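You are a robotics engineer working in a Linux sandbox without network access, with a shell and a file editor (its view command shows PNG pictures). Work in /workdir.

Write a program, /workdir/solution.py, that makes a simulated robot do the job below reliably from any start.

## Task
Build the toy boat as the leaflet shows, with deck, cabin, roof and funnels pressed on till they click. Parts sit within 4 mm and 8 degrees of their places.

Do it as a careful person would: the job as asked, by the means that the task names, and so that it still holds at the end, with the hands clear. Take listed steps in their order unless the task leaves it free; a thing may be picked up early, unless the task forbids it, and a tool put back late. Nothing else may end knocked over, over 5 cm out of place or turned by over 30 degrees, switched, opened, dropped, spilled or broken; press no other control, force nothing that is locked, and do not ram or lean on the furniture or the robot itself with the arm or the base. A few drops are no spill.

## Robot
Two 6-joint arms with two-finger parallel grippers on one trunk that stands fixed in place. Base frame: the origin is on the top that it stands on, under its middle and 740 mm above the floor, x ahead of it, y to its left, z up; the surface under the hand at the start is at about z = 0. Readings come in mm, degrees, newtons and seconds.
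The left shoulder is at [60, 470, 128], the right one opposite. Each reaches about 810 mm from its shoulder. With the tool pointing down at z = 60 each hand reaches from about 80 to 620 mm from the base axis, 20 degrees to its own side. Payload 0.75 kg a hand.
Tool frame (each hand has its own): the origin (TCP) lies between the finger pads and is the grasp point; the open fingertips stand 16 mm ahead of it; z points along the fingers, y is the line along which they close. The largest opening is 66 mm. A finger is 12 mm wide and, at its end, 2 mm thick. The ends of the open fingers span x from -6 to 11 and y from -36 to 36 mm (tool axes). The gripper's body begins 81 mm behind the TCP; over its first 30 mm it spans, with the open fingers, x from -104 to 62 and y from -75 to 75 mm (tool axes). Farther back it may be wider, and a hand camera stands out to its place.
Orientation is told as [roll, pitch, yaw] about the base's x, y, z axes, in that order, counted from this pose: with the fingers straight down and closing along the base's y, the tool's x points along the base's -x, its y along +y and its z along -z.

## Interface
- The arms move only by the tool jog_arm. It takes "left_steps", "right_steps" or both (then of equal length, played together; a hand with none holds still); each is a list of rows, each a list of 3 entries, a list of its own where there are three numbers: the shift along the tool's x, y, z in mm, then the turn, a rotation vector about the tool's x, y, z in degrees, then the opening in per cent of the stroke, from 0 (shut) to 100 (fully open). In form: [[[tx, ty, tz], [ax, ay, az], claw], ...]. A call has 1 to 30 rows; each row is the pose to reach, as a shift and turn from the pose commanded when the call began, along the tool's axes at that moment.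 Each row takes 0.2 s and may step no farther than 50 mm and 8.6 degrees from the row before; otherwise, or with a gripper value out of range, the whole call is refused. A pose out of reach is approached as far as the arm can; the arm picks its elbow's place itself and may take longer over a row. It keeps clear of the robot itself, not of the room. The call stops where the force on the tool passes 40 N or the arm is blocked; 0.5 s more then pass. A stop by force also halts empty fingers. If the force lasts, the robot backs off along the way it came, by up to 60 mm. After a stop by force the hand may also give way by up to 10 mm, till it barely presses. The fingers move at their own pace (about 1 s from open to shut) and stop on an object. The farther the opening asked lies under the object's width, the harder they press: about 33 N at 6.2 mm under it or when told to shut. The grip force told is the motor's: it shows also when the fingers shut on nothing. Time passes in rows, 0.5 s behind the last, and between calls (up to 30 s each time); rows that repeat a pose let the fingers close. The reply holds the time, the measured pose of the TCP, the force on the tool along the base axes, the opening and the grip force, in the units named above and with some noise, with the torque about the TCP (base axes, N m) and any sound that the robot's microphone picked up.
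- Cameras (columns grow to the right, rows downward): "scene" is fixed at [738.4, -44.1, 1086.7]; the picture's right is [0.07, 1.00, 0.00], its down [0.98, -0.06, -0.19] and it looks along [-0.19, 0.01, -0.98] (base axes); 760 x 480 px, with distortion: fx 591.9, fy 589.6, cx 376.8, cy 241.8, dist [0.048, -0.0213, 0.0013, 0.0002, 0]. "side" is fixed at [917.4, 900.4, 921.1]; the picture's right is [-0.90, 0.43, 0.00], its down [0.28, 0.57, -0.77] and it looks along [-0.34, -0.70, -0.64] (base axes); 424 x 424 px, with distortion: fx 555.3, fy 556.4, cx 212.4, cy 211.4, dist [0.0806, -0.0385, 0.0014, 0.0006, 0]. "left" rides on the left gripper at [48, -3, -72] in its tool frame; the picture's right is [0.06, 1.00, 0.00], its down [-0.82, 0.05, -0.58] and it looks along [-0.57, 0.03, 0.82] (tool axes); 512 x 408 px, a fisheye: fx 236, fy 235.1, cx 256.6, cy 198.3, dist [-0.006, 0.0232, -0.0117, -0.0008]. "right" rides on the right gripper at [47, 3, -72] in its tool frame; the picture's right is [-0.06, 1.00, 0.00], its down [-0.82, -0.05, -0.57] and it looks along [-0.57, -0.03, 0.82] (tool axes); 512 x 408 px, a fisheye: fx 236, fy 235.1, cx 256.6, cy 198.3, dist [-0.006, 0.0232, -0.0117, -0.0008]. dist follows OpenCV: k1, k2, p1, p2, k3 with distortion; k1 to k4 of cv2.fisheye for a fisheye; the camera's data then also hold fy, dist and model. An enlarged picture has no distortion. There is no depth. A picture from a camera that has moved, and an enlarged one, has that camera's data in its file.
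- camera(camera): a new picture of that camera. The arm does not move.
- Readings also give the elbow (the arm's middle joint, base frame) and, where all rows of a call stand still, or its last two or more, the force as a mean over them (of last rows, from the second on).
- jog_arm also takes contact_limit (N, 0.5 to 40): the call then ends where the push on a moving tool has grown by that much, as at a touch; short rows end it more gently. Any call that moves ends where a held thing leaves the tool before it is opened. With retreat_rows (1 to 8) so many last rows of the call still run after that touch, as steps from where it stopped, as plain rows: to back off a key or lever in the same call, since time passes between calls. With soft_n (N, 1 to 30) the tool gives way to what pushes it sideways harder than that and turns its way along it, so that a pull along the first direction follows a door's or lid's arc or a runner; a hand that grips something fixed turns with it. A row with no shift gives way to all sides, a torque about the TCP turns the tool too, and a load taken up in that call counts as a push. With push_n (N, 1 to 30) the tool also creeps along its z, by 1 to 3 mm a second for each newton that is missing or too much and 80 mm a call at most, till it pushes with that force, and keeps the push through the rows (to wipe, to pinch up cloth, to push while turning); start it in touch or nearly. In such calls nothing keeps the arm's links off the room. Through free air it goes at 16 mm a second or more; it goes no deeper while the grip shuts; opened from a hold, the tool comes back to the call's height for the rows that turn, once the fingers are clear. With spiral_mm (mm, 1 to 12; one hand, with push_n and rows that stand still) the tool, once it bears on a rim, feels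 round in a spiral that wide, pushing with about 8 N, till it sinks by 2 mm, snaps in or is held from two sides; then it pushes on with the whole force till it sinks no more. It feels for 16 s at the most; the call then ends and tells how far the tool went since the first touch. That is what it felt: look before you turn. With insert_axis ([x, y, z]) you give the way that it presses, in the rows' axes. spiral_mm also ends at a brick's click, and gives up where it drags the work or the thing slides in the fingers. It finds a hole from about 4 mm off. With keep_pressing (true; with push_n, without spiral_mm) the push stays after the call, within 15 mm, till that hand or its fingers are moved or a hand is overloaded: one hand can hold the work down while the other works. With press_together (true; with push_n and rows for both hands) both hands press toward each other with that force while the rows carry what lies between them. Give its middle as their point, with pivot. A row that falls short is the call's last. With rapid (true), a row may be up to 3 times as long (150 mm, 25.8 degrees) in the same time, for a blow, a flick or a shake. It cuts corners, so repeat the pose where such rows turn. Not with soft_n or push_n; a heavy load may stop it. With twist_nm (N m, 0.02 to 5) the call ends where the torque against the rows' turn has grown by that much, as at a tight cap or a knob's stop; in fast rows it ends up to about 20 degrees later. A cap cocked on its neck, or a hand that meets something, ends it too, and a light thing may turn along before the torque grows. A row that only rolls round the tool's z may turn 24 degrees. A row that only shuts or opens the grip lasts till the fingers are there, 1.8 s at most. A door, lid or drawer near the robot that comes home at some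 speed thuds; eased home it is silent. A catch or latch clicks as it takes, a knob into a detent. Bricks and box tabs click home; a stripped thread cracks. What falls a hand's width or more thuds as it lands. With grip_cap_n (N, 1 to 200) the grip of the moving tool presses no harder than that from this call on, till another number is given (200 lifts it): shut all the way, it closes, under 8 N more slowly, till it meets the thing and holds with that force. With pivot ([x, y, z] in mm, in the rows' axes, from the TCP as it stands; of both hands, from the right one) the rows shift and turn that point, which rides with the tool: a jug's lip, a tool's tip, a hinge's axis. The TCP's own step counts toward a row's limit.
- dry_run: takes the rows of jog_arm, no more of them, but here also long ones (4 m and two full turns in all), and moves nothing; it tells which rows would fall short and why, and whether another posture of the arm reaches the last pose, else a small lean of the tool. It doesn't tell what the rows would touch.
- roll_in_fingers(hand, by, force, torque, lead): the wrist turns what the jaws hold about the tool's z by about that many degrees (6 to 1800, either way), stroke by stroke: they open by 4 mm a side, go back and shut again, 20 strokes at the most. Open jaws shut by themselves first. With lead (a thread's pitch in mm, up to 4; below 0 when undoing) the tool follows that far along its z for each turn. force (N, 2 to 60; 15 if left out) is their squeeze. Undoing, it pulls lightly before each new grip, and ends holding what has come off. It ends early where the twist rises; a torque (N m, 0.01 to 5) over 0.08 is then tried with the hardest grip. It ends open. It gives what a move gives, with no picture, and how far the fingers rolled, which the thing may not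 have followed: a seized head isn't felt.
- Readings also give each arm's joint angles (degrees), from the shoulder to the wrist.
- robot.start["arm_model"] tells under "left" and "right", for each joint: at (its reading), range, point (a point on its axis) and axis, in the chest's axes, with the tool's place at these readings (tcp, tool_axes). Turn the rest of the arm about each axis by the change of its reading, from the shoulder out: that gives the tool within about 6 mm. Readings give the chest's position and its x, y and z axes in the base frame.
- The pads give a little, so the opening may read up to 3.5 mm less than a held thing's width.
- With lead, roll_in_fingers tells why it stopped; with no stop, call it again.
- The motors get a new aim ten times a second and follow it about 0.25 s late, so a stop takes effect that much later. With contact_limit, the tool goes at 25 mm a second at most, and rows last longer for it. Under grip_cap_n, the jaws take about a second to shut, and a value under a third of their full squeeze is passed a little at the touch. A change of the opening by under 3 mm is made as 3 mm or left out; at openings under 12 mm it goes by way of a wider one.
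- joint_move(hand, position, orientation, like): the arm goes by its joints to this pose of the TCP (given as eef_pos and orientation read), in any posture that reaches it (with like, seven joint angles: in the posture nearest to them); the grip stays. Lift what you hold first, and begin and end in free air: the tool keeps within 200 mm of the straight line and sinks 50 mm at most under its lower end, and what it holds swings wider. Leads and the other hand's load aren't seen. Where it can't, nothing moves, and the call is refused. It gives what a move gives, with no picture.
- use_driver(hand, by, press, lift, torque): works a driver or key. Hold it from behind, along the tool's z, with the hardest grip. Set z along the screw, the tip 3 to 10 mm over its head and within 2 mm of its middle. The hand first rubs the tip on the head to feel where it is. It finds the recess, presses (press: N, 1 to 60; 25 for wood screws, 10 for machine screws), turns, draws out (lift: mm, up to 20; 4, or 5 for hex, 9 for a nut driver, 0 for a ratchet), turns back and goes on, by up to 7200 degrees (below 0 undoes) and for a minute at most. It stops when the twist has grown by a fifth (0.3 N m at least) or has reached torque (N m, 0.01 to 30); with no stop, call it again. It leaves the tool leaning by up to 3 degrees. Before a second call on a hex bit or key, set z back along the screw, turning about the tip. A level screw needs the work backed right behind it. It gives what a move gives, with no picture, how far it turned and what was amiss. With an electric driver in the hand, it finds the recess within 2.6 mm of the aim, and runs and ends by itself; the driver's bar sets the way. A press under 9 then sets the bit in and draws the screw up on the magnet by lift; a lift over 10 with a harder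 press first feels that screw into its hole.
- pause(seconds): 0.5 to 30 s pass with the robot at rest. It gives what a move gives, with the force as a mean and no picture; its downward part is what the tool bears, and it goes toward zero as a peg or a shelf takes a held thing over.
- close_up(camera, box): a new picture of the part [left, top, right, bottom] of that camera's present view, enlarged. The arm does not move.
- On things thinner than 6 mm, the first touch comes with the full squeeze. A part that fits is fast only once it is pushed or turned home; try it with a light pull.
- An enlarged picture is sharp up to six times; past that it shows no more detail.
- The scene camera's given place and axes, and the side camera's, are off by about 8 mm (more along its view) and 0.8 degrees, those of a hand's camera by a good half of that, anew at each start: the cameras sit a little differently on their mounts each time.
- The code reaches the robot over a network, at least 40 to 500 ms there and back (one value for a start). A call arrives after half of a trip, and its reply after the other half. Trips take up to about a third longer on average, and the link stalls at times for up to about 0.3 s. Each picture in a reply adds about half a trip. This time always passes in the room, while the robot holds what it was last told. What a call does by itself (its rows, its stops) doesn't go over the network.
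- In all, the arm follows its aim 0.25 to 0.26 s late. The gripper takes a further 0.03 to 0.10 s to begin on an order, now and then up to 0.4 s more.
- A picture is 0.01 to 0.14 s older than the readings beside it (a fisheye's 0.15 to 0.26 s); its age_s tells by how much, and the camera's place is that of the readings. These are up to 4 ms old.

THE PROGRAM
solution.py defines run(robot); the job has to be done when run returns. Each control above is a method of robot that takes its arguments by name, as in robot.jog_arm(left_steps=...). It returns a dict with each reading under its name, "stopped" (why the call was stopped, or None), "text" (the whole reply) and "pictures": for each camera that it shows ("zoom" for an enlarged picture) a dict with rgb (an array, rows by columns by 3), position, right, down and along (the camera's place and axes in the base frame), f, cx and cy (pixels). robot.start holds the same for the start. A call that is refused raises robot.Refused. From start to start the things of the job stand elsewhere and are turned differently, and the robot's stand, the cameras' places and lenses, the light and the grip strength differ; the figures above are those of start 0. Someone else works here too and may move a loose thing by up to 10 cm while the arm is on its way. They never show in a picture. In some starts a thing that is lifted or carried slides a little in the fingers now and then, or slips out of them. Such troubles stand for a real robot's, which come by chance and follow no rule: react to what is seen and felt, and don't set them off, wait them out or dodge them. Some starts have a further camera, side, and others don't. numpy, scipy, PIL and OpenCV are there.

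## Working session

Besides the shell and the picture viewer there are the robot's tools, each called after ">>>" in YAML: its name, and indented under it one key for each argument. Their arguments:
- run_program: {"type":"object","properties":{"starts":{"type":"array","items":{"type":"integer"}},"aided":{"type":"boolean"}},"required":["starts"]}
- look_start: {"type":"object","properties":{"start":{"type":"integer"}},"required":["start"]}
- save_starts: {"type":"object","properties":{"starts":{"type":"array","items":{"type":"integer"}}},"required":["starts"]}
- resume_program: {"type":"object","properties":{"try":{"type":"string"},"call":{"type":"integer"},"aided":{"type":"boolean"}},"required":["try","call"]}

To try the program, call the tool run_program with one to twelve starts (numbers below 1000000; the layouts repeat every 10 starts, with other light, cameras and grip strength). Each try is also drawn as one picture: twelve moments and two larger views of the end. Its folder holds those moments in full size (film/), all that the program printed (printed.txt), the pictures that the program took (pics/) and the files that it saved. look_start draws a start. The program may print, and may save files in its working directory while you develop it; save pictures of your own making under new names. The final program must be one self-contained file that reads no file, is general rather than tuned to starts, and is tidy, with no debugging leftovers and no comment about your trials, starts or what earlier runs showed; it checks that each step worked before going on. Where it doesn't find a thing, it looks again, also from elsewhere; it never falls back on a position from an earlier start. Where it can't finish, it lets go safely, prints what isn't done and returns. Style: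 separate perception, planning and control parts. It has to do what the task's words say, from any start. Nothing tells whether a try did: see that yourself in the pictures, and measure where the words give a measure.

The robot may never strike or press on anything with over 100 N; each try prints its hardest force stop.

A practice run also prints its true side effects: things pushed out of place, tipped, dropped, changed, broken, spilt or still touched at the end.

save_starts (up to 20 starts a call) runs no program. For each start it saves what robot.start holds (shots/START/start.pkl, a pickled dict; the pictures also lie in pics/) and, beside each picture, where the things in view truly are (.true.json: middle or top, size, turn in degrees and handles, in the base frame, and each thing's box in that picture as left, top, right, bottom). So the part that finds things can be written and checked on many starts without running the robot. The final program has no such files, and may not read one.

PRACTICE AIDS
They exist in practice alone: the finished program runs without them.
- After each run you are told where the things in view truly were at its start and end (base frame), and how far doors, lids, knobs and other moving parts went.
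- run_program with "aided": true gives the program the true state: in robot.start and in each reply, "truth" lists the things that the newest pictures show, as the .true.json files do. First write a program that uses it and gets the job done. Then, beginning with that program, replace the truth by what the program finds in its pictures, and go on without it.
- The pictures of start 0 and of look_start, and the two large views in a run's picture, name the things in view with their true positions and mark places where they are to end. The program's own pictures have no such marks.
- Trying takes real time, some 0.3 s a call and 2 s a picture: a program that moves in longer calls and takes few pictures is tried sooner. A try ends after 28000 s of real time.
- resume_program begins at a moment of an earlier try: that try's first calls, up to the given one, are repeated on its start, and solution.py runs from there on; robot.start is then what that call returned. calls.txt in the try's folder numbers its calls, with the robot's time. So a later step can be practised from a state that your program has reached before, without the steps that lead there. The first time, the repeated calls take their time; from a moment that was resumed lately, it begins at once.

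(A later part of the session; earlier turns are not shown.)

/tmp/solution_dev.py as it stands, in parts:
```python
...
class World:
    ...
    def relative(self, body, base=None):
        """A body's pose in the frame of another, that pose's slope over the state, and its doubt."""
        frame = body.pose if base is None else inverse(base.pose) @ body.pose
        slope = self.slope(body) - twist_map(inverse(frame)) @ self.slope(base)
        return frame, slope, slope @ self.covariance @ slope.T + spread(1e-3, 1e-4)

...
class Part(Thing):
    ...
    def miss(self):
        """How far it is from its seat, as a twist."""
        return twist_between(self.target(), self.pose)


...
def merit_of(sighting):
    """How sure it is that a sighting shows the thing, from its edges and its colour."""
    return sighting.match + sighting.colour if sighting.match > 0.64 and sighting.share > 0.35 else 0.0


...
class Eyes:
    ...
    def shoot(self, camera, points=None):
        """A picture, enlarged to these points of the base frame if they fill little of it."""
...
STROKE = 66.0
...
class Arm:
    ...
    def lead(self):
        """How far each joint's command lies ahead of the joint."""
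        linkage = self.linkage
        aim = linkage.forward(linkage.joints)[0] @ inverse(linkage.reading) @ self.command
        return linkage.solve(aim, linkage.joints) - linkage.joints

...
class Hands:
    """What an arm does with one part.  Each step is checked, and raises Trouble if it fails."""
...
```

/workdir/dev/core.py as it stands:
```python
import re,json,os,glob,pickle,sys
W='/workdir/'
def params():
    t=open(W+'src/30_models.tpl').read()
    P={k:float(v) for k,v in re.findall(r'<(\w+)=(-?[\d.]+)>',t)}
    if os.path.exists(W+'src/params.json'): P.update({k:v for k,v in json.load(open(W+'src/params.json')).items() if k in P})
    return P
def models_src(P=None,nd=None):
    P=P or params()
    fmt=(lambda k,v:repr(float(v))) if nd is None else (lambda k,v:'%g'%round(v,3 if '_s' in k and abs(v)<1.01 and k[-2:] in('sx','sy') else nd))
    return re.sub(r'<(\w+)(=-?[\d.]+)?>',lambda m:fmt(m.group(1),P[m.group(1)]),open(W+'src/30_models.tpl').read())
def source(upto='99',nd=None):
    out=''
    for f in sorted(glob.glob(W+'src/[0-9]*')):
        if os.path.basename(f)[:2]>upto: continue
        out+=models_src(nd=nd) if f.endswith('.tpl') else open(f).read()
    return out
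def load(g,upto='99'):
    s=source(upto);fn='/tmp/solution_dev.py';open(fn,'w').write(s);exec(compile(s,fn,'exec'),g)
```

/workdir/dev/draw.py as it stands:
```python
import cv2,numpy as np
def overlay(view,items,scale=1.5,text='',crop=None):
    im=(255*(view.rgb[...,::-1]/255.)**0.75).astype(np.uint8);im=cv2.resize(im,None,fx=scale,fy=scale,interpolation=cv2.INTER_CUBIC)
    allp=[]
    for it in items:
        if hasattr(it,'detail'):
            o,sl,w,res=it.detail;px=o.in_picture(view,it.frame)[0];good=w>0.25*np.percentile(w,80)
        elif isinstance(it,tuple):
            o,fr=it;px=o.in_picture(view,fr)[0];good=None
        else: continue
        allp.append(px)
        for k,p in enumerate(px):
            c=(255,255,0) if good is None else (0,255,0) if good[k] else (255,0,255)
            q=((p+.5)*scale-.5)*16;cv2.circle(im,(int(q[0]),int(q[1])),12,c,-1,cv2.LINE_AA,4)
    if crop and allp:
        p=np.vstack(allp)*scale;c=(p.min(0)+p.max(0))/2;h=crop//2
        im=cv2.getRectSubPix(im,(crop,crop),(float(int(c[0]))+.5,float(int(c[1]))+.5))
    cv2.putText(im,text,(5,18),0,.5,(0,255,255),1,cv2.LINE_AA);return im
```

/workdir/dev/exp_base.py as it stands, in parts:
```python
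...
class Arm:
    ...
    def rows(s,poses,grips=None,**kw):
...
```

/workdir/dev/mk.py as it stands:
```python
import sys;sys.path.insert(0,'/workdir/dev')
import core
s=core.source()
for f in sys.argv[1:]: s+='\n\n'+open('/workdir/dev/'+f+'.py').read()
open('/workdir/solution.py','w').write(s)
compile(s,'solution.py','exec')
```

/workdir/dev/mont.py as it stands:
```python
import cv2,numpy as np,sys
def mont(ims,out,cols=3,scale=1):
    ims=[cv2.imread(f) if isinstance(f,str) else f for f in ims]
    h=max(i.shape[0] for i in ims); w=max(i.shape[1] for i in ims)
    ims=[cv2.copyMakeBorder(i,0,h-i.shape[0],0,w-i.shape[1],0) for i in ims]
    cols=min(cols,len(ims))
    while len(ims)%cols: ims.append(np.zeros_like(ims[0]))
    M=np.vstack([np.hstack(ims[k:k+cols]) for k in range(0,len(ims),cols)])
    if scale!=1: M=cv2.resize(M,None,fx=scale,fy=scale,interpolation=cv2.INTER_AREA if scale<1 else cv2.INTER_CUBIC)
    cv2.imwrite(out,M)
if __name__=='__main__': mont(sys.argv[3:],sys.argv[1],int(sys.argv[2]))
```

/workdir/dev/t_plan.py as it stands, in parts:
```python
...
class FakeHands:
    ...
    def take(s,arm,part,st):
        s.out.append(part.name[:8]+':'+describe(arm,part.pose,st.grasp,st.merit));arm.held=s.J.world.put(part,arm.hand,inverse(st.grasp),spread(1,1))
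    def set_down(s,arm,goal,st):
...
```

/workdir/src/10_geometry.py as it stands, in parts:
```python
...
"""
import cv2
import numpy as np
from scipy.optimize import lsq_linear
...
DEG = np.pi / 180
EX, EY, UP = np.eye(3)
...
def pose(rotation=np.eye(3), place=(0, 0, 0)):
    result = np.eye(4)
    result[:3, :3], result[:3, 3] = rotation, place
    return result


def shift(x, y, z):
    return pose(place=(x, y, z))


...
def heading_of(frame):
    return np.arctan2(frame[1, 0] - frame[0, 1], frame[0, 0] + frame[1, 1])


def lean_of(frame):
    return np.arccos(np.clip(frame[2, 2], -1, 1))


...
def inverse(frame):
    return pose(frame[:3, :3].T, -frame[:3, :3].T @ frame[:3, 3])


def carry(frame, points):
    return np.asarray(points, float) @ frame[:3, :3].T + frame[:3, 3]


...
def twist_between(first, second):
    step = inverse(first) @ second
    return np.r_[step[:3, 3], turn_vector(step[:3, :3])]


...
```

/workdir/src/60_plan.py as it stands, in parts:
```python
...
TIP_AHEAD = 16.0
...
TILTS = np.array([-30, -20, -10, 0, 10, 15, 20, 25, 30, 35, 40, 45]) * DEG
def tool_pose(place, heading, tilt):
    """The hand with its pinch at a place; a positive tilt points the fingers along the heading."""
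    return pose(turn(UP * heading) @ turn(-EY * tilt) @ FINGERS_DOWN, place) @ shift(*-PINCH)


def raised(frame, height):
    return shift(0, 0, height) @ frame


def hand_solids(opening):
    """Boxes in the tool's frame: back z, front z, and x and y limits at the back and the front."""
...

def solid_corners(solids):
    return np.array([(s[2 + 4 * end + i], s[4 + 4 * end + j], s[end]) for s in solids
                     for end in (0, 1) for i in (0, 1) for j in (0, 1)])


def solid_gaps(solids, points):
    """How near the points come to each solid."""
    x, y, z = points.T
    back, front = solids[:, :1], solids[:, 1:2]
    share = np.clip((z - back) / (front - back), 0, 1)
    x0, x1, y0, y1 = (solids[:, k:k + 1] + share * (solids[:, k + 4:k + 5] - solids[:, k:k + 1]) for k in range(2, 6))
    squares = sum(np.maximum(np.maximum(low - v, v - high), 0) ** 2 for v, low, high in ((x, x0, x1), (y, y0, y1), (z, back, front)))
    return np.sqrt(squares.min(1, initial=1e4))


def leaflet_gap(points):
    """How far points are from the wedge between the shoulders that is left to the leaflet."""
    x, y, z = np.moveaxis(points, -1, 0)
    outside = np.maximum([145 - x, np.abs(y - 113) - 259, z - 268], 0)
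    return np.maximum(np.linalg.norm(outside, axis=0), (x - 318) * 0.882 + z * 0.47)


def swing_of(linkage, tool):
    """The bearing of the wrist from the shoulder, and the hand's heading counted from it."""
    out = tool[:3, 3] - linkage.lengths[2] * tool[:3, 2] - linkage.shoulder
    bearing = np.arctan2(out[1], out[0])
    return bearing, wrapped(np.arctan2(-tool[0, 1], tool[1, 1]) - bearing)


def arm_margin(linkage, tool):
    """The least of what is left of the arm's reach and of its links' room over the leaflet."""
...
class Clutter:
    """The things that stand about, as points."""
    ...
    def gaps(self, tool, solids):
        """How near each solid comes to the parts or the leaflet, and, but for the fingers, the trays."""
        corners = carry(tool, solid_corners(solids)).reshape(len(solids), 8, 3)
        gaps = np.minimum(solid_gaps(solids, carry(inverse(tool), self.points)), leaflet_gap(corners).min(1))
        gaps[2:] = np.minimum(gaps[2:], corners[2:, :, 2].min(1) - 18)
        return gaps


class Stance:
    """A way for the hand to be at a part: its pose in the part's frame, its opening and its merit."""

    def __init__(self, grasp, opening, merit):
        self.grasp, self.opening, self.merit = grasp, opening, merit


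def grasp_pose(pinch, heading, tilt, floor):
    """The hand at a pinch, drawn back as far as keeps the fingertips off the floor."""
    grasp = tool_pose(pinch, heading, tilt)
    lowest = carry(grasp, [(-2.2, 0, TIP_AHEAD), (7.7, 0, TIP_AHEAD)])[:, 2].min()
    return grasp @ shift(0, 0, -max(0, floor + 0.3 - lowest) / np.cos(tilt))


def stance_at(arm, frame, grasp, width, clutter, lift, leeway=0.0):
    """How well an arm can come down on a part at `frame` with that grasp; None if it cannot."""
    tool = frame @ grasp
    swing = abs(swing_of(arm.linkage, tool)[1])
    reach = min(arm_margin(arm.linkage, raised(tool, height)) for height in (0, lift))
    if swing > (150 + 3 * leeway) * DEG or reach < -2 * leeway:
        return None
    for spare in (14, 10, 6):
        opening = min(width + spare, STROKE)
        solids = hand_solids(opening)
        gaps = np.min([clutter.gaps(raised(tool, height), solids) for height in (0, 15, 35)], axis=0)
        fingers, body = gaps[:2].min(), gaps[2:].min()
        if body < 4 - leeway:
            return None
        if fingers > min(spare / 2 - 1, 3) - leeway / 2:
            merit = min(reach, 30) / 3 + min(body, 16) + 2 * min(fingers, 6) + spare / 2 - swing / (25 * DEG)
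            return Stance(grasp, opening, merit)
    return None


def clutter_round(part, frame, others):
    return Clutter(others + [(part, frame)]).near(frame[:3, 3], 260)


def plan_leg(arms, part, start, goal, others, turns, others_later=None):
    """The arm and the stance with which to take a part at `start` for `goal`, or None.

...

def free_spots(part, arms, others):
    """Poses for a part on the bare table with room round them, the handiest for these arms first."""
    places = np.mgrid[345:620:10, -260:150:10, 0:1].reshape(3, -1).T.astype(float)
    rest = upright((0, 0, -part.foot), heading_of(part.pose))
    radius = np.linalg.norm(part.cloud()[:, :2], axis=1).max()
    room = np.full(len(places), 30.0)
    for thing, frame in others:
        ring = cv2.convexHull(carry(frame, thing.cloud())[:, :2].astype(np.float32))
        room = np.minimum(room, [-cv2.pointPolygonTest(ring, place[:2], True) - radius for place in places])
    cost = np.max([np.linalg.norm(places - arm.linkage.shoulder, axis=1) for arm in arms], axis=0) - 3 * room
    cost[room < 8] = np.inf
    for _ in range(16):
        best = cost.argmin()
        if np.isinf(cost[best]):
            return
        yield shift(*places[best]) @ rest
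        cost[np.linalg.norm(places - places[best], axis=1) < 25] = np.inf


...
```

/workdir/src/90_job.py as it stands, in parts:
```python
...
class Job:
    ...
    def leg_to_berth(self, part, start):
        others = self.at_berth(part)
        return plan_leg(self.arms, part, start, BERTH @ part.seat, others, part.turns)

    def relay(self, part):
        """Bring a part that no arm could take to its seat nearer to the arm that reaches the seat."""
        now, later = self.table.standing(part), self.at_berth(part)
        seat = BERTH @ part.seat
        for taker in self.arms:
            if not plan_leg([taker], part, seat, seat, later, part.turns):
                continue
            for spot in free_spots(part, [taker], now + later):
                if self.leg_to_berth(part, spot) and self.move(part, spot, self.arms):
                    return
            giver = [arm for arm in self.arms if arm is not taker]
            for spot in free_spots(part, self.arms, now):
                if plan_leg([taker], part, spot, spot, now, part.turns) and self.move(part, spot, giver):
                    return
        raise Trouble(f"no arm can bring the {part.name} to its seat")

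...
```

```bash
cd /workdir && python - <<'E'
s=open('/workdir/src/60_plan.py').read()
a=s.index('def solid_corners(');b=s.index('def leaflet_gap(')
s=s[:a]+'''def solid_corners(solids):
    return solids[:, [(2 + 4 * end + i, 4 + 4 * end + j, end) for end in (0, 1) for i in (0, 1) for j in (0, 1)]]


def solid_gaps(solids, points, most=17.0):
    """How near the points come to each solid, up to a most."""
    corners, near = solid_corners(solids), True
    for values, low, high in zip(points.T.astype(np.float32), corners.min(1).T - most, corners.max(1).T + most):
        near = near & (values > np.float32(low)[:, None]) & (values < np.float32(high)[:, None])
    solid, point = np.divmod(np.flatnonzero(near), len(points) or 1)
    (x, y, z), rows = points[point].T, solids[solid].T
    share = np.clip((z - rows[0]) / (rows[1] - rows[0]), 0, 1)
    x0, x1, y0, y1 = rows[2:6] + share * (rows[6:] - rows[2:6])
    squares = sum(np.maximum(np.maximum(low - v, v - high), 0) ** 2 for v, low, high in ((x, x0, x1), (y, y0, y1), (z, *rows[:2])))
    return np.sqrt([squares[solid == k].min(initial=most ** 2) for k in range(len(solids))])


'''+s[b:]
s=s.replace("corners = carry(tool, solid_corners(solids)).reshape(len(solids), 8, 3)","corners = carry(tool, solid_corners(solids))")
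a=s.index('class Stance:');b=s.index('def free_spots(')
s=s[:a]+'''class Stance:
    """A way for the hand to be at a part: its pose in the part's frame, its opening and its cost."""

    def __init__(self, grasp, opening, cost):
        self.grasp, self.opening, self.cost = grasp, opening, cost


def grasp_pose(pinch, heading, tilt, floor):
    """The hand at a pinch, drawn back as far as keeps the fingertips off the floor."""
    grasp = tool_pose(pinch, heading, tilt)
    lowest = carry(grasp, [(-2.2, 0, TIP_AHEAD), (7.7, 0, TIP_AHEAD)])[:, 2].min()
    return grasp @ shift(0, 0, -max(0, floor + 0.3 - lowest) / np.cos(tilt))


class Site:
    """A part at a pose among other things, where a hand is to come down from `lift` above."""

    def __init__(self, part, frame, others, lift, leeway=0.0):
        self.part, self.frame, self.lift, self.leeway = part, frame, lift, leeway
        self.clutter, self.stances = Clutter(others + [(part, frame)]).near(frame[:3, 3], 230), {}

    def strain(self, arm, grasp):
        """The cost of a grasp to the arm; infinite if it cannot reach."""
        tool = self.frame @ grasp
        reach, swing = arm_margin(arm.linkage, tool), abs(swing_of(arm.linkage, tool)[1])
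        if reach > -2 * self.leeway:
            reach = min(reach, arm_margin(arm.linkage, raised(tool, self.lift)))
        if swing > (150 + 3 * self.leeway) * DEG or reach <= -2 * self.leeway:
            return np.inf
        return max(0, 30 - reach) / 3 + swing / (25 * DEG)

    def stance(self, grasp):
        """The stance with that grasp; its cost is infinite if there is no room for the hand."""
        if grasp.tobytes() not in self.stances:
            for spare in (14, 10, 6):
                opening = min(self.part.width + spare, STROKE)
                gaps = np.min([self.clutter.gaps(raised(self.frame @ grasp, height), hand_solids(opening))
                               for height in (0, 15, 35)], axis=0)
                fingers, body = gaps[:2].min(), gaps[2:].min()
                cramped, fits = body < 4 - self.leeway, fingers > min(spare / 2 - 1, 3) - self.leeway / 2
                if cramped or fits:
                    break
            cost = max(0, 16 - body) + 2 * max(0, 6 - fingers) + (14 - spare) / 2
            self.stances[grasp.tobytes()] = Stance(grasp, opening, cost if fits and not cramped else np.inf)
        return self.stances[grasp.tobytes()]


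def plan_leg(arms, part, start, goal, others, turns, good=0.0):
    """The arm and the stance with which to take a part at `start` for `goal`, or None.

    `others` lists the other things with their poses; the part may end with any of the `turns`.
    A cost under `good` is good enough.
    """
    here, there = Site(part, start, others, 45), Site(part, goal, others, part.depth + 20)
    steps = np.round(turns * len(part.headings) / (2 * np.pi)).astype(int)
    options = []
    for arm, pinch, tilt in itertools.product(arms, part.pinches, TILTS):
        grasps = [grasp_pose(pinch, heading, tilt, part.foot) for heading in part.headings]
        puts = np.array([there.strain(arm, grasp) for grasp in grasps])
        for k, grasp in enumerate(grasps if np.isfinite(puts).any() else []):
            strain = here.strain(arm, grasp) + abs(tilt - 8 * DEG) / (3 * DEG)
            options += [(strain + puts[j], arm, grasp, grasps[j]) for j in (k + steps) % len(grasps)]
    best, least = None, np.inf
    for strain, arm, take, put in sorted(options, key=lambda option: option[0]):
        if strain >= least or least < good:
            break
        cost = strain + there.stance(put).cost
        if cost < least and cost + here.stance(take).cost < least:
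            best, least = (arm, here.stance(take)), cost + here.stance(take).cost
    return best


def plan_put(arm, goal, others, turns):
    """The turn on its goal and the stance with which to put down the part that an arm holds, or None."""
    part = arm.held
    site, best, least = Site(part, goal, others, part.depth + 20, 3.0), None, np.inf
    for spin in (upright((0, 0, 0), angle) for angle in turns):
        grasp = spin @ inverse(part.local)
        strain = site.strain(arm, grasp)
        if strain < least and strain + site.stance(grasp).cost < least:
            best, least = (spin, site.stance(grasp)), strain + site.stance(grasp).cost
    return best


'''+s[b:]
s=s.replace("np.mgrid[345:620:10,","np.mgrid[350:620:10,").replace(" - 3 * room\n"," - 3 * room\n    cost += 2 * np.maximum(385 - places[:, 0], 0)\n")
open('/workdir/src/60_plan.py','w').write(s)
s=open('/workdir/src/10_geometry.py').read()
s=s.replace('import cv2\n','import itertools\n\nimport cv2\n');open('/workdir/src/10_geometry.py','w').write(s)
s=open('/workdir/src/90_job.py').read()
s=s.replace("BERTH @ part.seat, others, part.turns)","BERTH @ part.seat, others, part.turns, np.inf)").replace("later, part.turns)","later, part.turns, np.inf)").replace("spot, now, part.turns)","spot, now, part.turns, np.inf)")
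open('/workdir/src/90_job.py','w').write(s)
E
sed -i 's/st.merit/st.cost/g' dev/t_plan.py
(timeout 560 python dev/t_plan.py 0,1,2,3,4 > /tmp/a.txt 2>&1 & timeout 560 python dev/t_plan.py 5,6,7,8,9 > /tmp/b.txt 2>&1; wait; cat /tmp/a.txt /tmp/b.txt | cut -c1-700)
```

```text
0 orange b:l t19 h-23 m0>(390,0) m0 | orange b:r t10 h67 m0>(390,-170) m0 | white bu:l t25 h-23 m0>(390,0) m0 | white bu:r t10 h66 m0>(350,-260) m0 | hull:r t10 h85 m0>(400,-30) m0 | aft weig:r t10 h-5 m0>m8 | fore wei:r t10 h-5 m0>m8 | axle:r t10 h-5 m0>m7 | deck:r t-10 h-5 m0>m0 | cabin:l t40 h-83 m0>m0 | roof:l t35 h-83 m0>m0 | aft funn:l t35 h-53 m0>m0 | fore fun:l t29 h6 m0>m0 | orange b:r t14 h36 m0>m10 | white bu:r t10 h21 m0>m0 | captain:l t25 h-113 m0>m2 | mast:l t10 h-38 m0>m0 18.9s
1 orange b:l t29 h-85 m0>(380,0) m0 | orange b:r t10 h49 m0>(390,-200) m0 | white bu:l t29 h-25 m0>(380,0) m0 | white bu:r t10 h50 m0>(450,-200) m0 | hull:r t10 h115 m0>(400,-30) m0 | aft weig:r t9 h9 m0>m8 | fore wei:r t9 h9 m0>m8 | axle:r t9 h9 m0>m7 | deck:r t-9 h9 m0>m0 | cabin:l t35 h-85 m0>m0 | roof:l t35 h-85 m0>m0 | aft funn:l t35 h-70 m0>m0 | fore fun:l t25 h4 m0>m0 | orange b:r t15 h35 m0>m10 | white bu:r t10 h35 m0>m0 | captain:l t25 h-115 m0>m2 | mast:l t10 h-25 m0>m0 18.3s
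2 orange b:l t20 h-32 m0>(390,0) m0 | orange b:r t10 h73 m0>(380,-160) m0 | white bu:l t29 h-16 m0>(390,0) m0 | white bu:r t10 h73 m0>(350,-260) m0 | hull:r t10 h77 m0>(400,-30) m0 | aft weig:r t10 h-5 m0>m8 | fore wei:r t15 h-5 m0>m9 | axle:r t10 h-5 m0>m7 | deck:r t-10 h-5 m0>m0 | cabin:l t40 h-92 m0>m0 | roof:l t35 h-92 m0>m0 | aft funn:l t35 h-62 m0>m0 | fore fun:l t25 h-2 m0>m0 | orange b:r t14 h27 m0>m10 | white bu:r t10 h42 m0>m0 | captain:l t25 h-121 m0>m2 | mast:l t10 h-32 m0>m0 16.6s
3 orange b:l t29 h-88 m0>(390,0) m2 | orange b:r t10 h61 m0>(350,-260) m0 | white bu:l t29 h-28 m0>(390,0) m2 | white bu:r t10 h61 m0>(380,-160) m0 | hull:r t14 h89 m0>(400,-30) m0 | aft weig:r t9 h-6 m0>m8 | fore wei:r t14 h-6 m0>m9 | axle:r t9 h-6 m0>m7 | deck:r t-9 h-6 m0>m0 | cabin:l t40 h-88 m0>m0 | roof:l t35 h-88 m0>m0 | aft funn:l t35 h-43 m1>m0 | fore fun:l t25 h1 m0>m0 | orange b:r t14 h31 m0>m10 | white bu:r t9 h31 m0>m0 | captain:l t25 h-117 m0>m2 | mast:l t10 h-28 m0>m0 17.1s
4 orange b:l t20 h-29 m0>(380,0) m7 | orange b:r t10 h45 m0>(380,-170) m0 | white bu:l t25 h-29 m0>(380,0) m6 | white bu:r t10 h45 m0>(350,-260) m0 | hull:r t10 h123 m0>(400,-30) m0 | aft weig:r t9 h-10 m0>m8 | fore wei:r t14 h-10 m0>m9 | axle:r t9 h-10 m0>m7 | deck:r t-9 h-10 m0>m0 | cabin:l t40 h-89 m0>m0 | roof:l t35 h-89 m0>m0 | aft funn:l t35 h-59 m0>m0 | fore fun:l t25 h0 m0>m0 | orange b:r t14 h30 m0>m10 | white bu:r t10 h30 m0>m0 | captain:l t25 h-119 m0>m2 | mast:l t10 h-29 m0>m0 16.4s
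5 orange b:l t20 h-29 m0>(380,30) m2 | orange b:r t10 h90 m0>(380,-180) m0 | white bu:l t25 h-29 m0>(380,30) m1 | white bu:r t10 h91 m0>(350,-260) m0 | hull:r t10 h111 m0>(400,-30) m0 | aft weig:r t9 h-6 m0>m8 | fore wei:r t9 h-6 m0>m8 | axle:r t9 h-6 m0>m7 | deck:r t-9 h-6 m0>m0 | cabin:l t40 h-89 m0>m0 | roof:l t35 h-89 m0>m0 | aft funn:l t35 h-59 m0>m0 | fore fun:l t25 h0 m0>m0 | orange b:r t15 h45 m0>m10 | white bu:r t9 h31 m0>m0 | captain:l t25 h-119 m0>m2 | mast:l t10 h-29 m0>m0 18.0s
6 orange b:l t35 h-86 m0>(360,0) m3 | orange b:r t0 h33 m0>(380,-180) m0 | white bu:l t34 h-26 m0>(360,0) m3 | white bu:r t0 h33 m0>(350,-260) m0 | hull:r t9 h119 m0>(400,-30) m0 | aft weig:r t10 h-8 m0>m8 | fore wei:r t10 h-8 m0>m8 | axle:r t10 h-8 m0>m7 | deck:r t-10 h-8 m0>m0 | cabin:l t39 h-86 m0>m0 | roof:l t35 h-86 m0>m0 | aft funn:l t35 h-55 m0>m0 | fore fun:l t25 h3 m0>m0 | orange b:r t14 h48 m0>m10 | white bu:r t10 h33 m0>m0 | captain:l t25 h-116 m0>m2 | mast:l t10 h-26 m0>m0 18.0s
7 orange b:l t29 h-88 m0>(390,0) m2 | orange b:r t10 h61 m0>(390,-190) m0 | white bu:l t29 h-28 m0>(390,0) m2 | white bu:r t10 h61 m0>(350,-260) m0 | hull:r t10 h101 m0>(400,-30) m0 | aft weig:r t9 h-4 m0>m8 | fore wei:r t9 h-4 m0>m8 | axle:r t9 h-4 m0>m7 | deck:r t-9 h-4 m0>m0 | cabin:l t40 h-88 m0>m0 | roof:l t35 h-88 m0>m0 | aft funn:l t35 h-57 m0>m0 | fore fun:l t25 h1 m0>m0 | orange b:r t15 h46 m0>m10 | white bu:r t10 h31 m0>m0 | captain:l t25 h-117 m0>m2 | mast:l t10 h-28 m0>m0 17.4s
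8 orange b:l t20 h-34 m0>(390,0) m0 | orange b:r t9 h26 m0>(370,-160) m0 | white bu:l t35 h-18 m0>(390,0) m2 | white bu:r t9 h26 m0>(350,-220) m0 | hull:r t9 h87 m0>(400,-30) m0 | aft weig:r t10 h-12 m0>m8 | fore wei:r t10 h-12 m0>m8 | axle:r t10 h-12 m0>m7 | deck:r t-10 h-12 m0>m0 | cabin:l t39 h-94 m0>m0 | roof:l t35 h-94 m0>m0 | aft funn:l t35 h-63 m0>m0 | fore fun:l t25 h-4 m0>m0 | orange b:r t14 h26 m0>m10 | white bu:r t10 h26 m0>m0 | captain:l t25 h-124 m0>m2 | mast:l t9 h-34 m0>m0 16.9s
9 orange b:l t19 h-26 m0>(390,0) m0 | orange b:r t10 h64 m0>(350,-260) m0 | white bu:l t19 h-26 m0>(390,0) m0 | white bu:r t10 h64 m0>(380,-200) m0 | hull:r t14 h85 m0>(400,-30) m0 | aft weig:r t10 h-5 m0>m8 | fore wei:r t15 h-5 m0>m9 | axle:r t10 h-5 m0>m7 | deck:r t-10 h-5 m0>m0 | cabin:l t35 h-86 m0>m0 | roof:l t35 h-86 m0>m0 | aft funn:l t39 h-86 m2>m0 | fore fun:l t25 h18 m0>m0 | orange b:r t14 h33 m0>m10 | white bu:r t10 h33 m0>m0 | captain:l t25 h-116 m0>m2 | mast:l t10 h-26 m0>m0 16.4s
```

```bash
cd /workdir && cat > dev/harness.py <<'E'
# ---------------- development only ----------------
import pickle,io,sys,time,os,json,builtins
sys.path.insert(0,'/workdir/dev')
from draw import overlay
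np.set_printoptions(suppress=True,precision=1,linewidth=200)
NAMES={'hull':'boat hull','aft weight':'ballast weight','fore weight':'ballast weight','axle':'paddle wheel axle','deck':'boat deck','cabin':'boat cabin','roof':'cabin roof','aft funnel':'boat funnel','fore funnel':'boat funnel','orange buoy':'orange lifebuoy','white buoy':'white lifebuoy','captain':'toy captain','mast':'boat mast'}
def log(*a):
    with open('log.txt','a') as f: builtins.print(*a,file=f)
def print(*a):
    log('##',SPY.n,*a);builtins.print(SPY.n,*[str(x)[:110] for x in a])
def truth_pose(t):
    c=np.array(t['centre'],float);c[2]=t['foot_top_z'][0] if 'axle' not in t['name'] else c[2]
    return upright(c,t['yaw']*DEG)
class Spy:
    def __init__(s,robot,n=0): s.r=robot;s.start=robot.start;s.Refused=robot.Refused;s.n=n;s.truth=[];s.t=0;s.known=[];s.last=None
    def __getattr__(s,name):
        def call(**k):
            r=getattr(s.r,name)(**k);s.n+=1;s.t=r.get('time_s',s.t);s.last=r
            if 'truth' in r and r.get('pictures'):
                T=r['truth'];s.truth=T['things'] if isinstance(T,dict) else T
                with open('truth.jsonl','a') as f: f.write(json.dumps([s.n,s.t,k.get('camera'),[{q:t.get(q) for q in('name','centre','yaw','tilt','foot_top_z')} for t in s.truth if 'centre' in t]])+'\n')
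            extra={k:v for k,v in r.items() if k in('sound','sounds','heard')}
            if r['stopped'] or extra: log('   !',s.n,name,r['stopped'],extra)
            return r
        return call
SPY=None
class P(pickle.Pickler):
    def persistent_id(s,o):
        if o is SPY: return 'robot'
        if isinstance(o,type) and globals().get(o.__name__) is o and o.__module__==__name__: return o.__name__
class U(pickle.Unpickler):
    def persistent_load(s,n): return SPY if n=='robot' else globals()[n]
def checkpoint(J):
    P(open('cp_%d.pkl'%SPY.n,'wb')).dump((SPY.n,J));log('== checkpoint call',SPY.n,'t',SPY.t,'real %.0f cpu %.0f'%(time.time()-T0,time.process_time()))
def restore(path):
    SPY.n,J=U(open(path,'rb')).load();return J
T0=time.time()
def wrap(cls,name):
    def deco(f):
        old=getattr(cls,name);setattr(cls,name,lambda self,*a,**k:f(old,self,*a,**k))
    return deco
@wrap(Eyes,'sight')
def _(old,self,camera,view,body,slack=1.0):
    e=self.world.relative(body,camera)[0];s=old(self,camera,view,body,slack);d=twist_between(e,s.frame)
    if camera.arm or merit_of(s)<1.25:
        log('     see %d %s %s%s m%.2f c%.2f s%.2f'%(SPY.n,camera.name,body.name,' wide' if slack>3 else '',s.match,s.colour,s.share),d[:3],d[3:]/DEG)
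        view.marks=getattr(view,'marks',[])+[s]
        cv2.imwrite('fit_%04d.jpg'%SPY.n,overlay(view,view.marks,1.25,'%d %s'%(SPY.n,body.name)))
    return s
@wrap(Eyes,'adopt')
def _(old,self,camera,thing,s,rest):
    old(self,camera,thing,s,rest);log('   found',SPY.n,camera.name,thing.name,'m%.2f c%.2f'%(s.match,s.colour),thing.pose[:3,3],'h%.0f lean%.0f'%(heading_of(thing.pose)/DEG,lean_of(thing.pose)/DEG))
def note(self,what,part,arm):
    m=part.miss();log('  ',SPY.n,what,part.name,m[:3],m[3:]/DEG,'F',arm.force,'w',arm.width)
Hands.note=note
@wrap(Hands,'take')
def _(old,self,arm,part,st):
    a=part.pose@st.grasp;log('-- take',SPY.n,part.name,part.pose[:3,3],arm.side,'t%d h%d cost%.0f open%d'%(np.arctan2(a[:3,2]@np.cross(a[:3,1],UP),-a[2,2])/DEG,np.arctan2(-a[0,1],a[1,1])/DEG,st.cost,st.opening));old(self,arm,part,st);log('   held',arm.width)
@wrap(Arm,'trim')
def _(old,self,tip,target,tol,**k):
    n,t=SPY.n,SPY.t;a=twist_between(self.hand.pose@tip,target);r=old(self,tip,target,tol,**k);m=twist_between(self.hand.pose@tip,target)
    log('     trim',r,SPY.n-n,'calls %.0fs'%(SPY.t-t),a[:3],'->',m[:3],m[3:]/DEG,'sag',(self.sag/DEG).round(2).tolist());return r
@wrap(Arm,'send')
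def _(old,self,commands,opening=None):
    before=self.linkage.joints;old(self,commands,opening);s=self.side
    with open('arm.jsonl','a') as f: f.write(json.dumps(dict(n=SPY.n,t=SPY.t,side=s,by=sys._getframe(2).f_code.co_name,rows=len(commands),before=before.tolist(),joints=self.linkage.joints.tolist(),lead=self.lead().tolist(),sag=self.sag.tolist(),force=self.force.tolist(),torque=list(SPY.last[s+'_torque']),held=self.held and self.held.name,adrift=self.adrift,grip=SPY.last[s+'_grip_force'],width=self.width))+'\n')
@wrap(Job,'advance')
def _(old,self):
    checkpoint(self);old(self)
def begin(robot):
    global SPY;SPY=Spy(robot);return SPY
_run=run
def run(robot):
    _run(begin(robot));SPY.camera(camera='scene');print('t',SPY.t,'real %.0f cpu %.0f'%(time.time()-T0,time.process_time()))
E
cat > dev/leafshot.py <<'E'
@wrap(Job,'start_up')
def _(old,self):
    old(self);c=self.eyes.fixed[0];v=self.eyes.shoot(c,[(x,y,z) for x,z in((290,0),(170,265)) for y in(-130,360)]);cv2.imwrite('leaflet.png',v.rgb[...,::-1])
E
python dev/mk.py harness leafshot
```

```text
(no output)
```

>>> run_program:
  starts: [20,21,22,24]
  aided: true

```text
start 20: the program ran to its end; ended at 1087 s after 528 calls; force stops 0; side effects: none; picture: runs/018_start20/film.png
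truly, at the start (base frame, mm): boat hull middle [494.0, -88.0, 20.0], turned 85.0 degrees; ballast weight middle [594.0, -323.0, 15.0], turned 175.0 degrees; ballast weight middle [598.0, -274.0, 15.0], turned 175.0 degrees; paddle wheel axle middle [477.0, -285.0, 31.0], turned 175.0 degrees; boat mast middle [412.0, 262.0, 51.0], turned 97.0 degrees; toy captain middle [467.0, 268.0, 25.0], turned 97.0 degrees; orange lifebuoy middle [530.0, 268.0, 9.0], turned 97.0 degrees; white lifebuoy middle [594.0, 275.0, 9.0], turned 97.0 degrees; boat deck middle [498.0, -394.0, 22.0], turned 175.0 degrees; boat cabin middle [599.0, 168.0, 24.0], turned 97.0 degrees; cabin roof middle [520.0, 159.0, 15.0], turned 97.0 degrees; boat funnel middle [429.0, 123.0, 22.0], turned 97.0 degrees; boat funnel middle [422.0, 180.0, 22.0], turned 97.0 degrees; small red t-shirt middle [204.0, -254.0, 11.0], its own corners (two of the hem, then the upper outer ends) [[95.0, -281.0, 12.0], [95.0, -207.0, 8.0], [174.0, -188.0, 9.0], [176.0, -319.0, 11.0]], the middle of its top edge [92.0, -259.0, 8.0], 27% lying open; boat leaflet middle [196.0, 156.0, 133.0], turned 87.0 degrees; deck parts tray middle [507.0, -342.0, 7.0], turned 85.0 degrees
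truly, at the end (base frame, mm): boat hull middle [394.0, -29.0, 20.0], turned 128.0 degrees; ballast weight middle [374.0, -5.0, 16.0], turned -51.0 degrees; ballast weight middle [437.0, -83.0, 16.0], turned -53.0 degrees; paddle wheel axle middle [415.0, -57.0, 29.0], turned -142.0 degrees; boat mast middle [348.0, 31.0, 92.0], turned 67.0 degrees; toy captain middle [368.0, 3.0, 66.0], turned 126.0 degrees; orange lifebuoy middle [442.0, -93.0, 50.0], turned 105.0 degrees; white lifebuoy middle [442.0, -93.0, 60.0], turned 116.0 degrees; boat deck middle [394.0, -29.0, 54.0], turned 128.0 degrees; boat cabin middle [406.0, -45.0, 65.0], turned 127.0 degrees; cabin roof middle [406.0, -45.0, 91.0], turned 127.0 degrees; boat funnel middle [394.0, -29.0, 108.0], turned 81.0 degrees; boat funnel middle [418.0, -61.0, 108.0], turned -155.0 degrees; deck parts tray middle [507.0, -342.0, 7.0], turned 85.0 degrees; small red t-shirt middle [204.0, -254.0, 11.0], its own corners (two of the hem, then the upper outer ends) [[95.0, -281.0, 12.0], [95.0, -207.0, 8.0], [174.0, -188.0, 9.0], [176.0, -319.0, 11.0]], the middle of its top edge [92.0, -259.0, 8.0], 27% lying open; cabin parts tray middle [510.0, 203.0, 9.0], turned 97.0 degrees
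[ WARN:0@15.975] global loadsave.cpp:1063 imwrite_ Unsupported depth image for selected encoder is fallbacked to CV_8U.
527 Not done: []
528 t 1086.0 real 974 cpu 128

start 21: the program ran to its end; ended at 863 s after 420 calls; force stops 0; side effects: boat buoy1 on the floor; picture: runs/018_start21/film.png
truly, at the start (base frame, mm): boat hull middle [479.0, -74.0, 20.0], turned 115.0 degrees; ballast weight middle [602.0, -302.0, 15.0], turned -170.0 degrees; ballast weight middle [594.0, -252.0, 15.0], turned -170.0 degrees; paddle wheel axle middle [479.0, -294.0, 31.0], turned -170.0 degrees; boat mast middle [397.0, 260.0, 51.0], turned 95.0 degrees; toy captain middle [452.0, 265.0, 25.0], turned 95.0 degrees; orange lifebuoy middle [515.0, 262.0, 9.0], turned 95.0 degrees; white lifebuoy middle [579.0, 267.0, 9.0], turned 95.0 degrees; boat deck middle [527.0, -394.0, 22.0], turned -170.0 degrees; boat cabin middle [581.0, 160.0, 24.0], turned 95.0 degrees; cabin roof middle [501.0, 154.0, 15.0], turned 95.0 degrees; boat funnel middle [408.0, 121.0, 22.0], turned 95.0 degrees; boat funnel middle [404.0, 179.0, 22.0], turned 95.0 degrees; boat leaflet middle [193.0, 72.0, 133.0], turned 89.0 degrees; small red t-shirt middle [204.0, -254.0, 11.0], its own corners (two of the hem, then the upper outer ends) [[95.0, -281.0, 12.0], [95.0, -207.0, 8.0], [174.0, -188.0, 9.0], [176.0, -319.0, 11.0]], the middle of its top edge [92.0, -259.0, 8.0], 27% lying open; cabin parts tray middle [492.0, 198.0, 9.0], turned 95.0 degrees
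truly, at the end (base frame, mm): boat hull middle [393.0, -33.0, 20.0], turned 124.0 degrees; paddle wheel axle middle [414.0, -62.0, 29.0], turned -147.0 degrees; boat mast middle [397.0, 260.0, 51.0], turned 95.0 degrees; toy captain middle [452.0, 265.0, 25.0], turned 95.0 degrees; orange lifebuoy middle [438.0, -100.0, 50.0], turned 167.0 degrees; white lifebuoy middle [393.0, 820.0, -735.0], turned 142.0 degrees; boat deck middle [393.0, -33.0, 54.0], turned 124.0 degrees; boat cabin middle [404.0, -50.0, 65.0], turned 124.0 degrees; cabin roof middle [404.0, -50.0, 91.0], turned 124.0 degrees; boat funnel middle [393.0, -33.0, 108.0], turned 93.0 degrees; boat funnel middle [415.0, -67.0, 108.0], turned -160.0 degrees; deck parts tray middle [523.0, -342.0, 7.0], turned 100.0 degrees; small red t-shirt middle [204.0, -254.0, 11.0], its own corners (two of the hem, then the upper outer ends) [[95.0, -281.0, 12.0], [95.0, -207.0, 8.0], [174.0, -188.0, 9.0], [176.0, -319.0, 11.0]], the middle of its top edge [92.0, -259.0, 8.0], 27% lying open; cabin parts tray middle [492.0, 198.0, 9.0], turned 95.0 degrees
[ WARN:0@17.203] global loadsave.cpp:1063 imwrite_ Unsupported depth image for selected encoder is fallbacked to CV_8U.
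76 Trouble: the white buoy is not where it was
391 Trouble: the white buoy is not to be found
395 Trouble: the white buoy is not to be found
399 Trouble: the white buoy is not to be found
403 Trouble: the white buoy is not to be found
407 Trouble: the white buoy is not to be found
411 Trouble: the white buoy is not to be found
415 Trouble: the white buoy is not to be found
419 Trouble: the white buoy is not to be found
419 Not done: ['white buoy', 'captain', 'mast']
420 t 822.0 real 845 cpu 111

start 22: the program ran to its end; ended at 941 s after 498 calls; force stops 0; side effects: boat buoy1 on the floor; picture: runs/018_start22/film.png
truly, at the start (base frame, mm): boat hull middle [480.0, -78.0, 20.0], turned 77.0 degrees; ballast weight middle [605.0, -308.0, 15.0], turned 175.0 degrees; ballast weight middle [609.0, -258.0, 15.0], turned 175.0 degrees; paddle wheel axle middle [488.0, -268.0, 31.0], turned 175.0 degrees; boat mast middle [418.0, 259.0, 51.0], turned 88.0 degrees; toy captain middle [473.0, 257.0, 25.0], turned 88.0 degrees; orange lifebuoy middle [536.0, 248.0, 9.0], turned 88.0 degrees; white lifebuoy middle [600.0, 246.0, 9.0], turned 88.0 degrees; boat deck middle [508.0, -377.0, 22.0], turned 175.0 degrees; boat cabin middle [590.0, 139.0, 24.0], turned 88.0 degrees; cabin roof middle [510.0, 141.0, 15.0], turned 88.0 degrees; boat funnel middle [414.0, 119.0, 22.0], turned 88.0 degrees; boat funnel middle [416.0, 177.0, 22.0], turned 88.0 degrees; boat leaflet middle [193.0, 76.0, 133.0], turned 99.0 degrees; cabin parts tray middle [506.0, 186.0, 9.0], turned 88.0 degrees; small red t-shirt middle [204.0, -254.0, 11.0], its own corners (two of the hem, then the upper outer ends) [[95.0, -281.0, 12.0], [95.0, -207.0, 8.0],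 [174.0, -188.0, 9.0], [176.0, -319.0, 11.0]], the middle of its top edge [92.0, -259.0, 8.0], 27% lying open
truly, at the end (base frame, mm): boat hull middle [400.0, -24.0, 20.0], turned 125.0 degrees; paddle wheel axle middle [420.0, -52.0, 29.0], turned -145.0 degrees; boat mast middle [418.0, 259.0, 51.0], turned 88.0 degrees; toy captain middle [473.0, 257.0, 25.0], turned 88.0 degrees; orange lifebuoy middle [446.0, -90.0, 50.0], turned 154.0 degrees; boat deck middle [400.0, -24.0, 54.0], turned 125.0 degrees; boat cabin middle [411.0, -41.0, 65.0], turned 125.0 degrees; cabin roof middle [411.0, -41.0, 91.0], turned 125.0 degrees; boat funnel middle [423.0, -57.0, 108.0], turned 124.0 degrees; boat funnel middle [400.0, -24.0, 108.0], turned 34.0 degrees; deck parts tray middle [518.0, -326.0, 7.0], turned 85.0 degrees; small red t-shirt middle [204.0, -254.0, 11.0], its own corners (two of the hem, then the upper outer ends) [[95.0, -281.0, 12.0], [95.0, -207.0, 8.0], [174.0, -188.0, 9.0], [176.0, -319.0, 11.0]], the middle of its top edge [92.0, -259.0, 8.0], 27% lying open; cabin parts tray middle [506.0, 186.0, 9.0], turned 88.0 degrees
[ WARN:0@16.447] global loadsave.cpp:1063 imwrite_ Unsupported depth image for selected encoder is fallbacked to CV_8U.
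75 Trouble: the white buoy is not where it was
144 Trouble: the aft weight does not go in
168 Trouble: the aft weight does not sit right
469 Trouble: the white buoy is not to be found
473 Trouble: the white buoy is not to be found
477 Trouble: the white buoy is not to be found
481 Trouble: the white buoy is not to be found
485 Trouble: the white buoy is not to be found
489 Trouble: the white buoy is not to be found
493 Trouble: the white buoy is not to be found
497 Trouble: the white buoy is not to be found
497 Not done: ['white buoy', 'captain', 'mast']
498 t 915.4 real 965 cpu 107

start 24: the program ran to its end; ended at 938 s after 522 calls; force stops 0; side effects: none; picture: runs/018_start24/film.png
truly, at the start (base frame, mm): boat hull middle [485.0, -66.0, 20.0], turned 123.0 degrees; ballast weight middle [600.0, -328.0, 15.0], turned 170.0 degrees; ballast weight middle [608.0, -279.0, 15.0], turned 170.0 degrees; paddle wheel axle middle [486.0, -280.0, 31.0], turned 170.0 degrees; boat mast middle [405.0, 258.0, 51.0], turned 91.0 degrees; toy captain middle [460.0, 258.0, 25.0], turned 91.0 degrees; orange lifebuoy middle [523.0, 251.0, 9.0], turned 91.0 degrees; white lifebuoy middle [587.0, 251.0, 9.0], turned 91.0 degrees; boat deck middle [498.0, -390.0, 22.0], turned 170.0 degrees; boat cabin middle [581.0, 144.0, 24.0], turned 91.0 degrees; cabin roof middle [501.0, 144.0, 15.0], turned 91.0 degrees; boat funnel middle [406.0, 118.0, 22.0], turned 91.0 degrees; boat funnel middle [406.0, 176.0, 22.0], turned 91.0 degrees; boat leaflet middle [198.0, 104.0, 133.0], turned 88.0 degrees; cabin parts tray middle [496.0, 189.0, 9.0], turned 91.0 degrees; small red t-shirt middle [204.0, -254.0, 11.0], its own corners (two of the hem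, then the upper outer ends) [[95.0, -281.0, 12.0], [95.0, -207.0, 8.0], [174.0, -188.0, 9.0], [176.0, -319.0, 11.0]], the middle of its top edge [92.0, -259.0, 8.0], 27% lying open
truly, at the end (base frame, mm): boat hull middle [393.0, -25.0, 20.0], turned 127.0 degrees; paddle wheel axle middle [414.0, -54.0, 29.0], turned -143.0 degrees; boat mast middle [348.0, 36.0, 92.0], turned 66.0 degrees; toy captain middle [368.0, 9.0, 66.0], turned 125.0 degrees; orange lifebuoy middle [441.0, -90.0, 50.0], turned 94.0 degrees; white lifebuoy middle [441.0, -89.0, 60.0], turned 65.0 degrees; boat deck middle [393.0, -25.0, 54.0], turned 127.0 degrees; boat cabin middle [405.0, -41.0, 65.0], turned 126.0 degrees; cabin roof middle [405.0, -41.0, 91.0], turned 126.0 degrees; boat funnel middle [416.0, -57.0, 108.0], turned 95.0 degrees; boat funnel middle [393.0, -25.0, 108.0], turned 35.0 degrees; deck parts tray middle [512.0, -340.0, 7.0], turned 80.0 degrees; small red t-shirt middle [204.0, -254.0, 11.0], its own corners (two of the hem, then the upper outer ends) [[95.0, -281.0, 12.0], [95.0, -207.0, 8.0], [174.0, -188.0, 9.0], [176.0, -319.0, 11.0]], the middle of its top edge [92.0, -259.0, 8.0], 27% lying open; cabin parts tray middle [496.0, 189.0, 9.0], turned 90.0 degrees
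[ WARN:0@16.161] global loadsave.cpp:1063 imwrite_ Unsupported depth image for selected encoder is fallbacked to CV_8U.
521 Not done: []
522 t 937.3 real 878 cpu 127
```

```bash
cd /workdir; cat > dev/tr.py <<'E'
import json,sys,numpy as np
# changes of the true places through a run
run=sys.argv[1];pat=sys.argv[2] if len(sys.argv)>2 else '';seen=[]
for l in open(f'runs/{run}/truth.jsonl'):
    n,t,cam,T=json.loads(l)
    for x in T:
        if pat not in x['name']: continue
        key=(x['name'],tuple(x['centre']),x['tilt'])
        if not any(k[0]==key[0] and np.linalg.norm(np.subtract(k[1],key[1]))<(2.5 if pat else 12) for k in seen[-40:]):
            seen.append(key)
            if n>20: print(n,t,cam,x['name'],x['centre'],x['yaw'],x['tilt'])
E
python dev/tr.py 018_start21 "white life"; awk '/checkpoint call 5[0-9] /,/checkpoint call 8[0-9] /' runs/018_start21/log.txt | cut -c1-160 | head -50
```

```text
76 171.7 left white lifebuoy [375.0, -4.0, 13.0] 34.0 1
80 182.3 scene white lifebuoy [347.0, 544.0, 188.0] 121.0 29
100 216.7 right white lifebuoy [348.0, 546.0, 190.0] 121.0 28
231 482.7 left white lifebuoy [393.0, 820.0, -735.0] 142.0 180
```

```bash
cd /workdir && grep -n -B22 -A8 "^## 76" runs/018_start21/log.txt | cut -c1-170; python - <<'E'
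import json
for l in open('runs/018_start21/arm.jsonl'):
    d=json.loads(l)
    if 62<=d['n']<=80: print(d['n'],d['side'],d['by'],d['rows'],d['width'],d['grip'],d['force'],d['held'])
E
ls runs/018_start21/fit_007* runs/018_start21/fit_006*; python dev/mont.py /tmp/m.png 3 runs/018_start21/fit_006[6-9].jpg runs/018_start21/fit_007[0-6].jpg
```

```text
22-   held 30.4
23-     see 30 left orange buoy m0.77 c0.61 s0.81 [ 1.5 -0.1  0.6] [ 0.  -1.1 -0. ]
24-     see 35 left orange buoy m0.80 c0.65 s0.97 [-1.6 -0.  -0.4] [ 0.5 -0.4  0.1]
25-== checkpoint call 40 t 90.7 real 107 cpu 28
26--- take 40 orange buoy [382.2  -1.2  -0.1] right t10 h49 cost0 open46
27-     see 43 right orange buoy m0.88 c0.86 s1.00 [ 1.  11.1  2.9] [ 1.7 -1.8 -1.7]
28-     see 45 right orange buoy m0.77 c0.61 s1.00 [-0.8  0.1  0.1] [-0.1 -0.9 -1.2]
29-     see 47 right orange buoy m0.72 c0.53 s1.00 [-0.2  0.1  0.2] [ 0.1 -0.1 -0.1]
30-     trim True 0 calls 0s [-0.5 -0.3 -1.2] -> [-0.5 -0.3 -1.2] [-0.1  0.1  0.1] sag [0.0, -1.3, -0.29, 0.04, -0.06, -0.04]
31-   held 31.4
32-     see 53 right orange buoy m0.63 c0.56 s0.92 [-0.2  0.1  0.3] [-0.4  0.5  0. ]
33-     see 53 right orange buoy wide m0.64 c0.56 s0.92 [-0.3  0.2  0.3] [-0.3  0.5  0. ]
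34-     see 58 right orange buoy m0.84 c0.70 s1.00 [ 0.  -0.1  1.2] [-0.2 -0.1  0. ]
35-== checkpoint call 62 t 135.1 real 144 cpu 33
36--- take 62 white buoy [582.7 272.5   4. ] left t30 h-26 cost0 open46
37-     see 64 left white buoy m0.72 c0.45 s0.99 [0.5 0.7 0.8] [ 0.5 -0.3 -0. ]
38-     see 66 left white buoy m0.68 c0.42 s0.99 [-0.   0.5  0.4] [ 0.1 -0.2 -0. ]
39-     see 68 left white buoy m0.67 c0.38 s0.97 [0.  0.7 0.2] [ 0.3 -0.5 -0.1]
40-     trim True 1 calls 5s [-0.   0.1 -2.9] -> [-0.3 -0.5 -1.3] [ 0.1 -0.1 -0.2] sag [0.0, -1.39, -0.5, 0.0, 0.08, 0.01]
41-   held 31.6
42-     see 76 left white buoy m0.54 c0.19 s0.79 [-3.6 -7.6 -4.3] [ 6.7 -3.7  0. ]
43-     see 76 left white buoy wide m0.54 c0.19 s0.80 [-3.7 -7.9 -4.6] [ 6.5 -3.6  0. ]
44:## 76 Trouble: the white buoy is not where it was
45-== checkpoint call 81 t 182.3 real 184 cpu 40
46--- take 81 hull [480.9 -66.5  -1.1] right t9 h114 cost0 open18
47-     see 84 right hull m0.85 c0.97 s0.71 [-8.6 -0.  -0.6] [-0.5 -0.7  0.4]
48-     see 86 right hull m0.86 c1.00 s0.65 [-0.2 -0.4  0.5] [-0.2 -0.1 -0.1]
49-     see 88 right hull m0.83 c0.93 s0.58 [0.2 0.5 0.5] [0.3 0.1 0. ]
50-     trim True 1 calls 1s [-0.1  0.9 -1.6] -> [ 1.1 -0.8  0.2] [-0.3 -0.  -0.1] sag [0.01, -1.34, -0.46, 0.04, 0.08, -0.03]
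51-   held 4.0
52-     see 95 right hull m0.73 c0.87 s0.50 [-0.5 -2.5 -4. ] [-2.8 -0.8  0.3]
63 left follow 21 46.4 0.0 [-4.9, 1.8, -0.6] None
65 left follow 4 46.4 0.0 [-1.7, 0.7, 2.4] None
67 left follow 4 46.4 0.0 [0.8, -1.4, 1.9] None
69 left follow 7 46.4 0.0 [0.4, -0.4, 2.5] None
70 left trim 20 46.4 0.1 [-1.4, 0.8, 1.1] None
71 left ease 1 46.4 0.0 [-0.9, 0.1, -0.2] None
72 left grip 1 31.6 33.1 [-2.0, 1.2, 0.3] None
73 left follow 6 31.6 32.9 [1.1, 0.6, -2.8] white buoy
75 left follow 23 31.6 33.3 [0.8, -0.4, 3.0] white buoy
77 left follow 5 31.6 33.2 [-1.4, 0.4, -3.8] white buoy
79 left follow 29 30.4 33.1 [-2.6, -0.8, -2.8] white buoy
runs/018_start21/fit_0064.jpg
runs/018_start21/fit_0066.jpg
runs/018_start21/fit_0068.jpg
runs/018_start21/fit_0076.jpg
```

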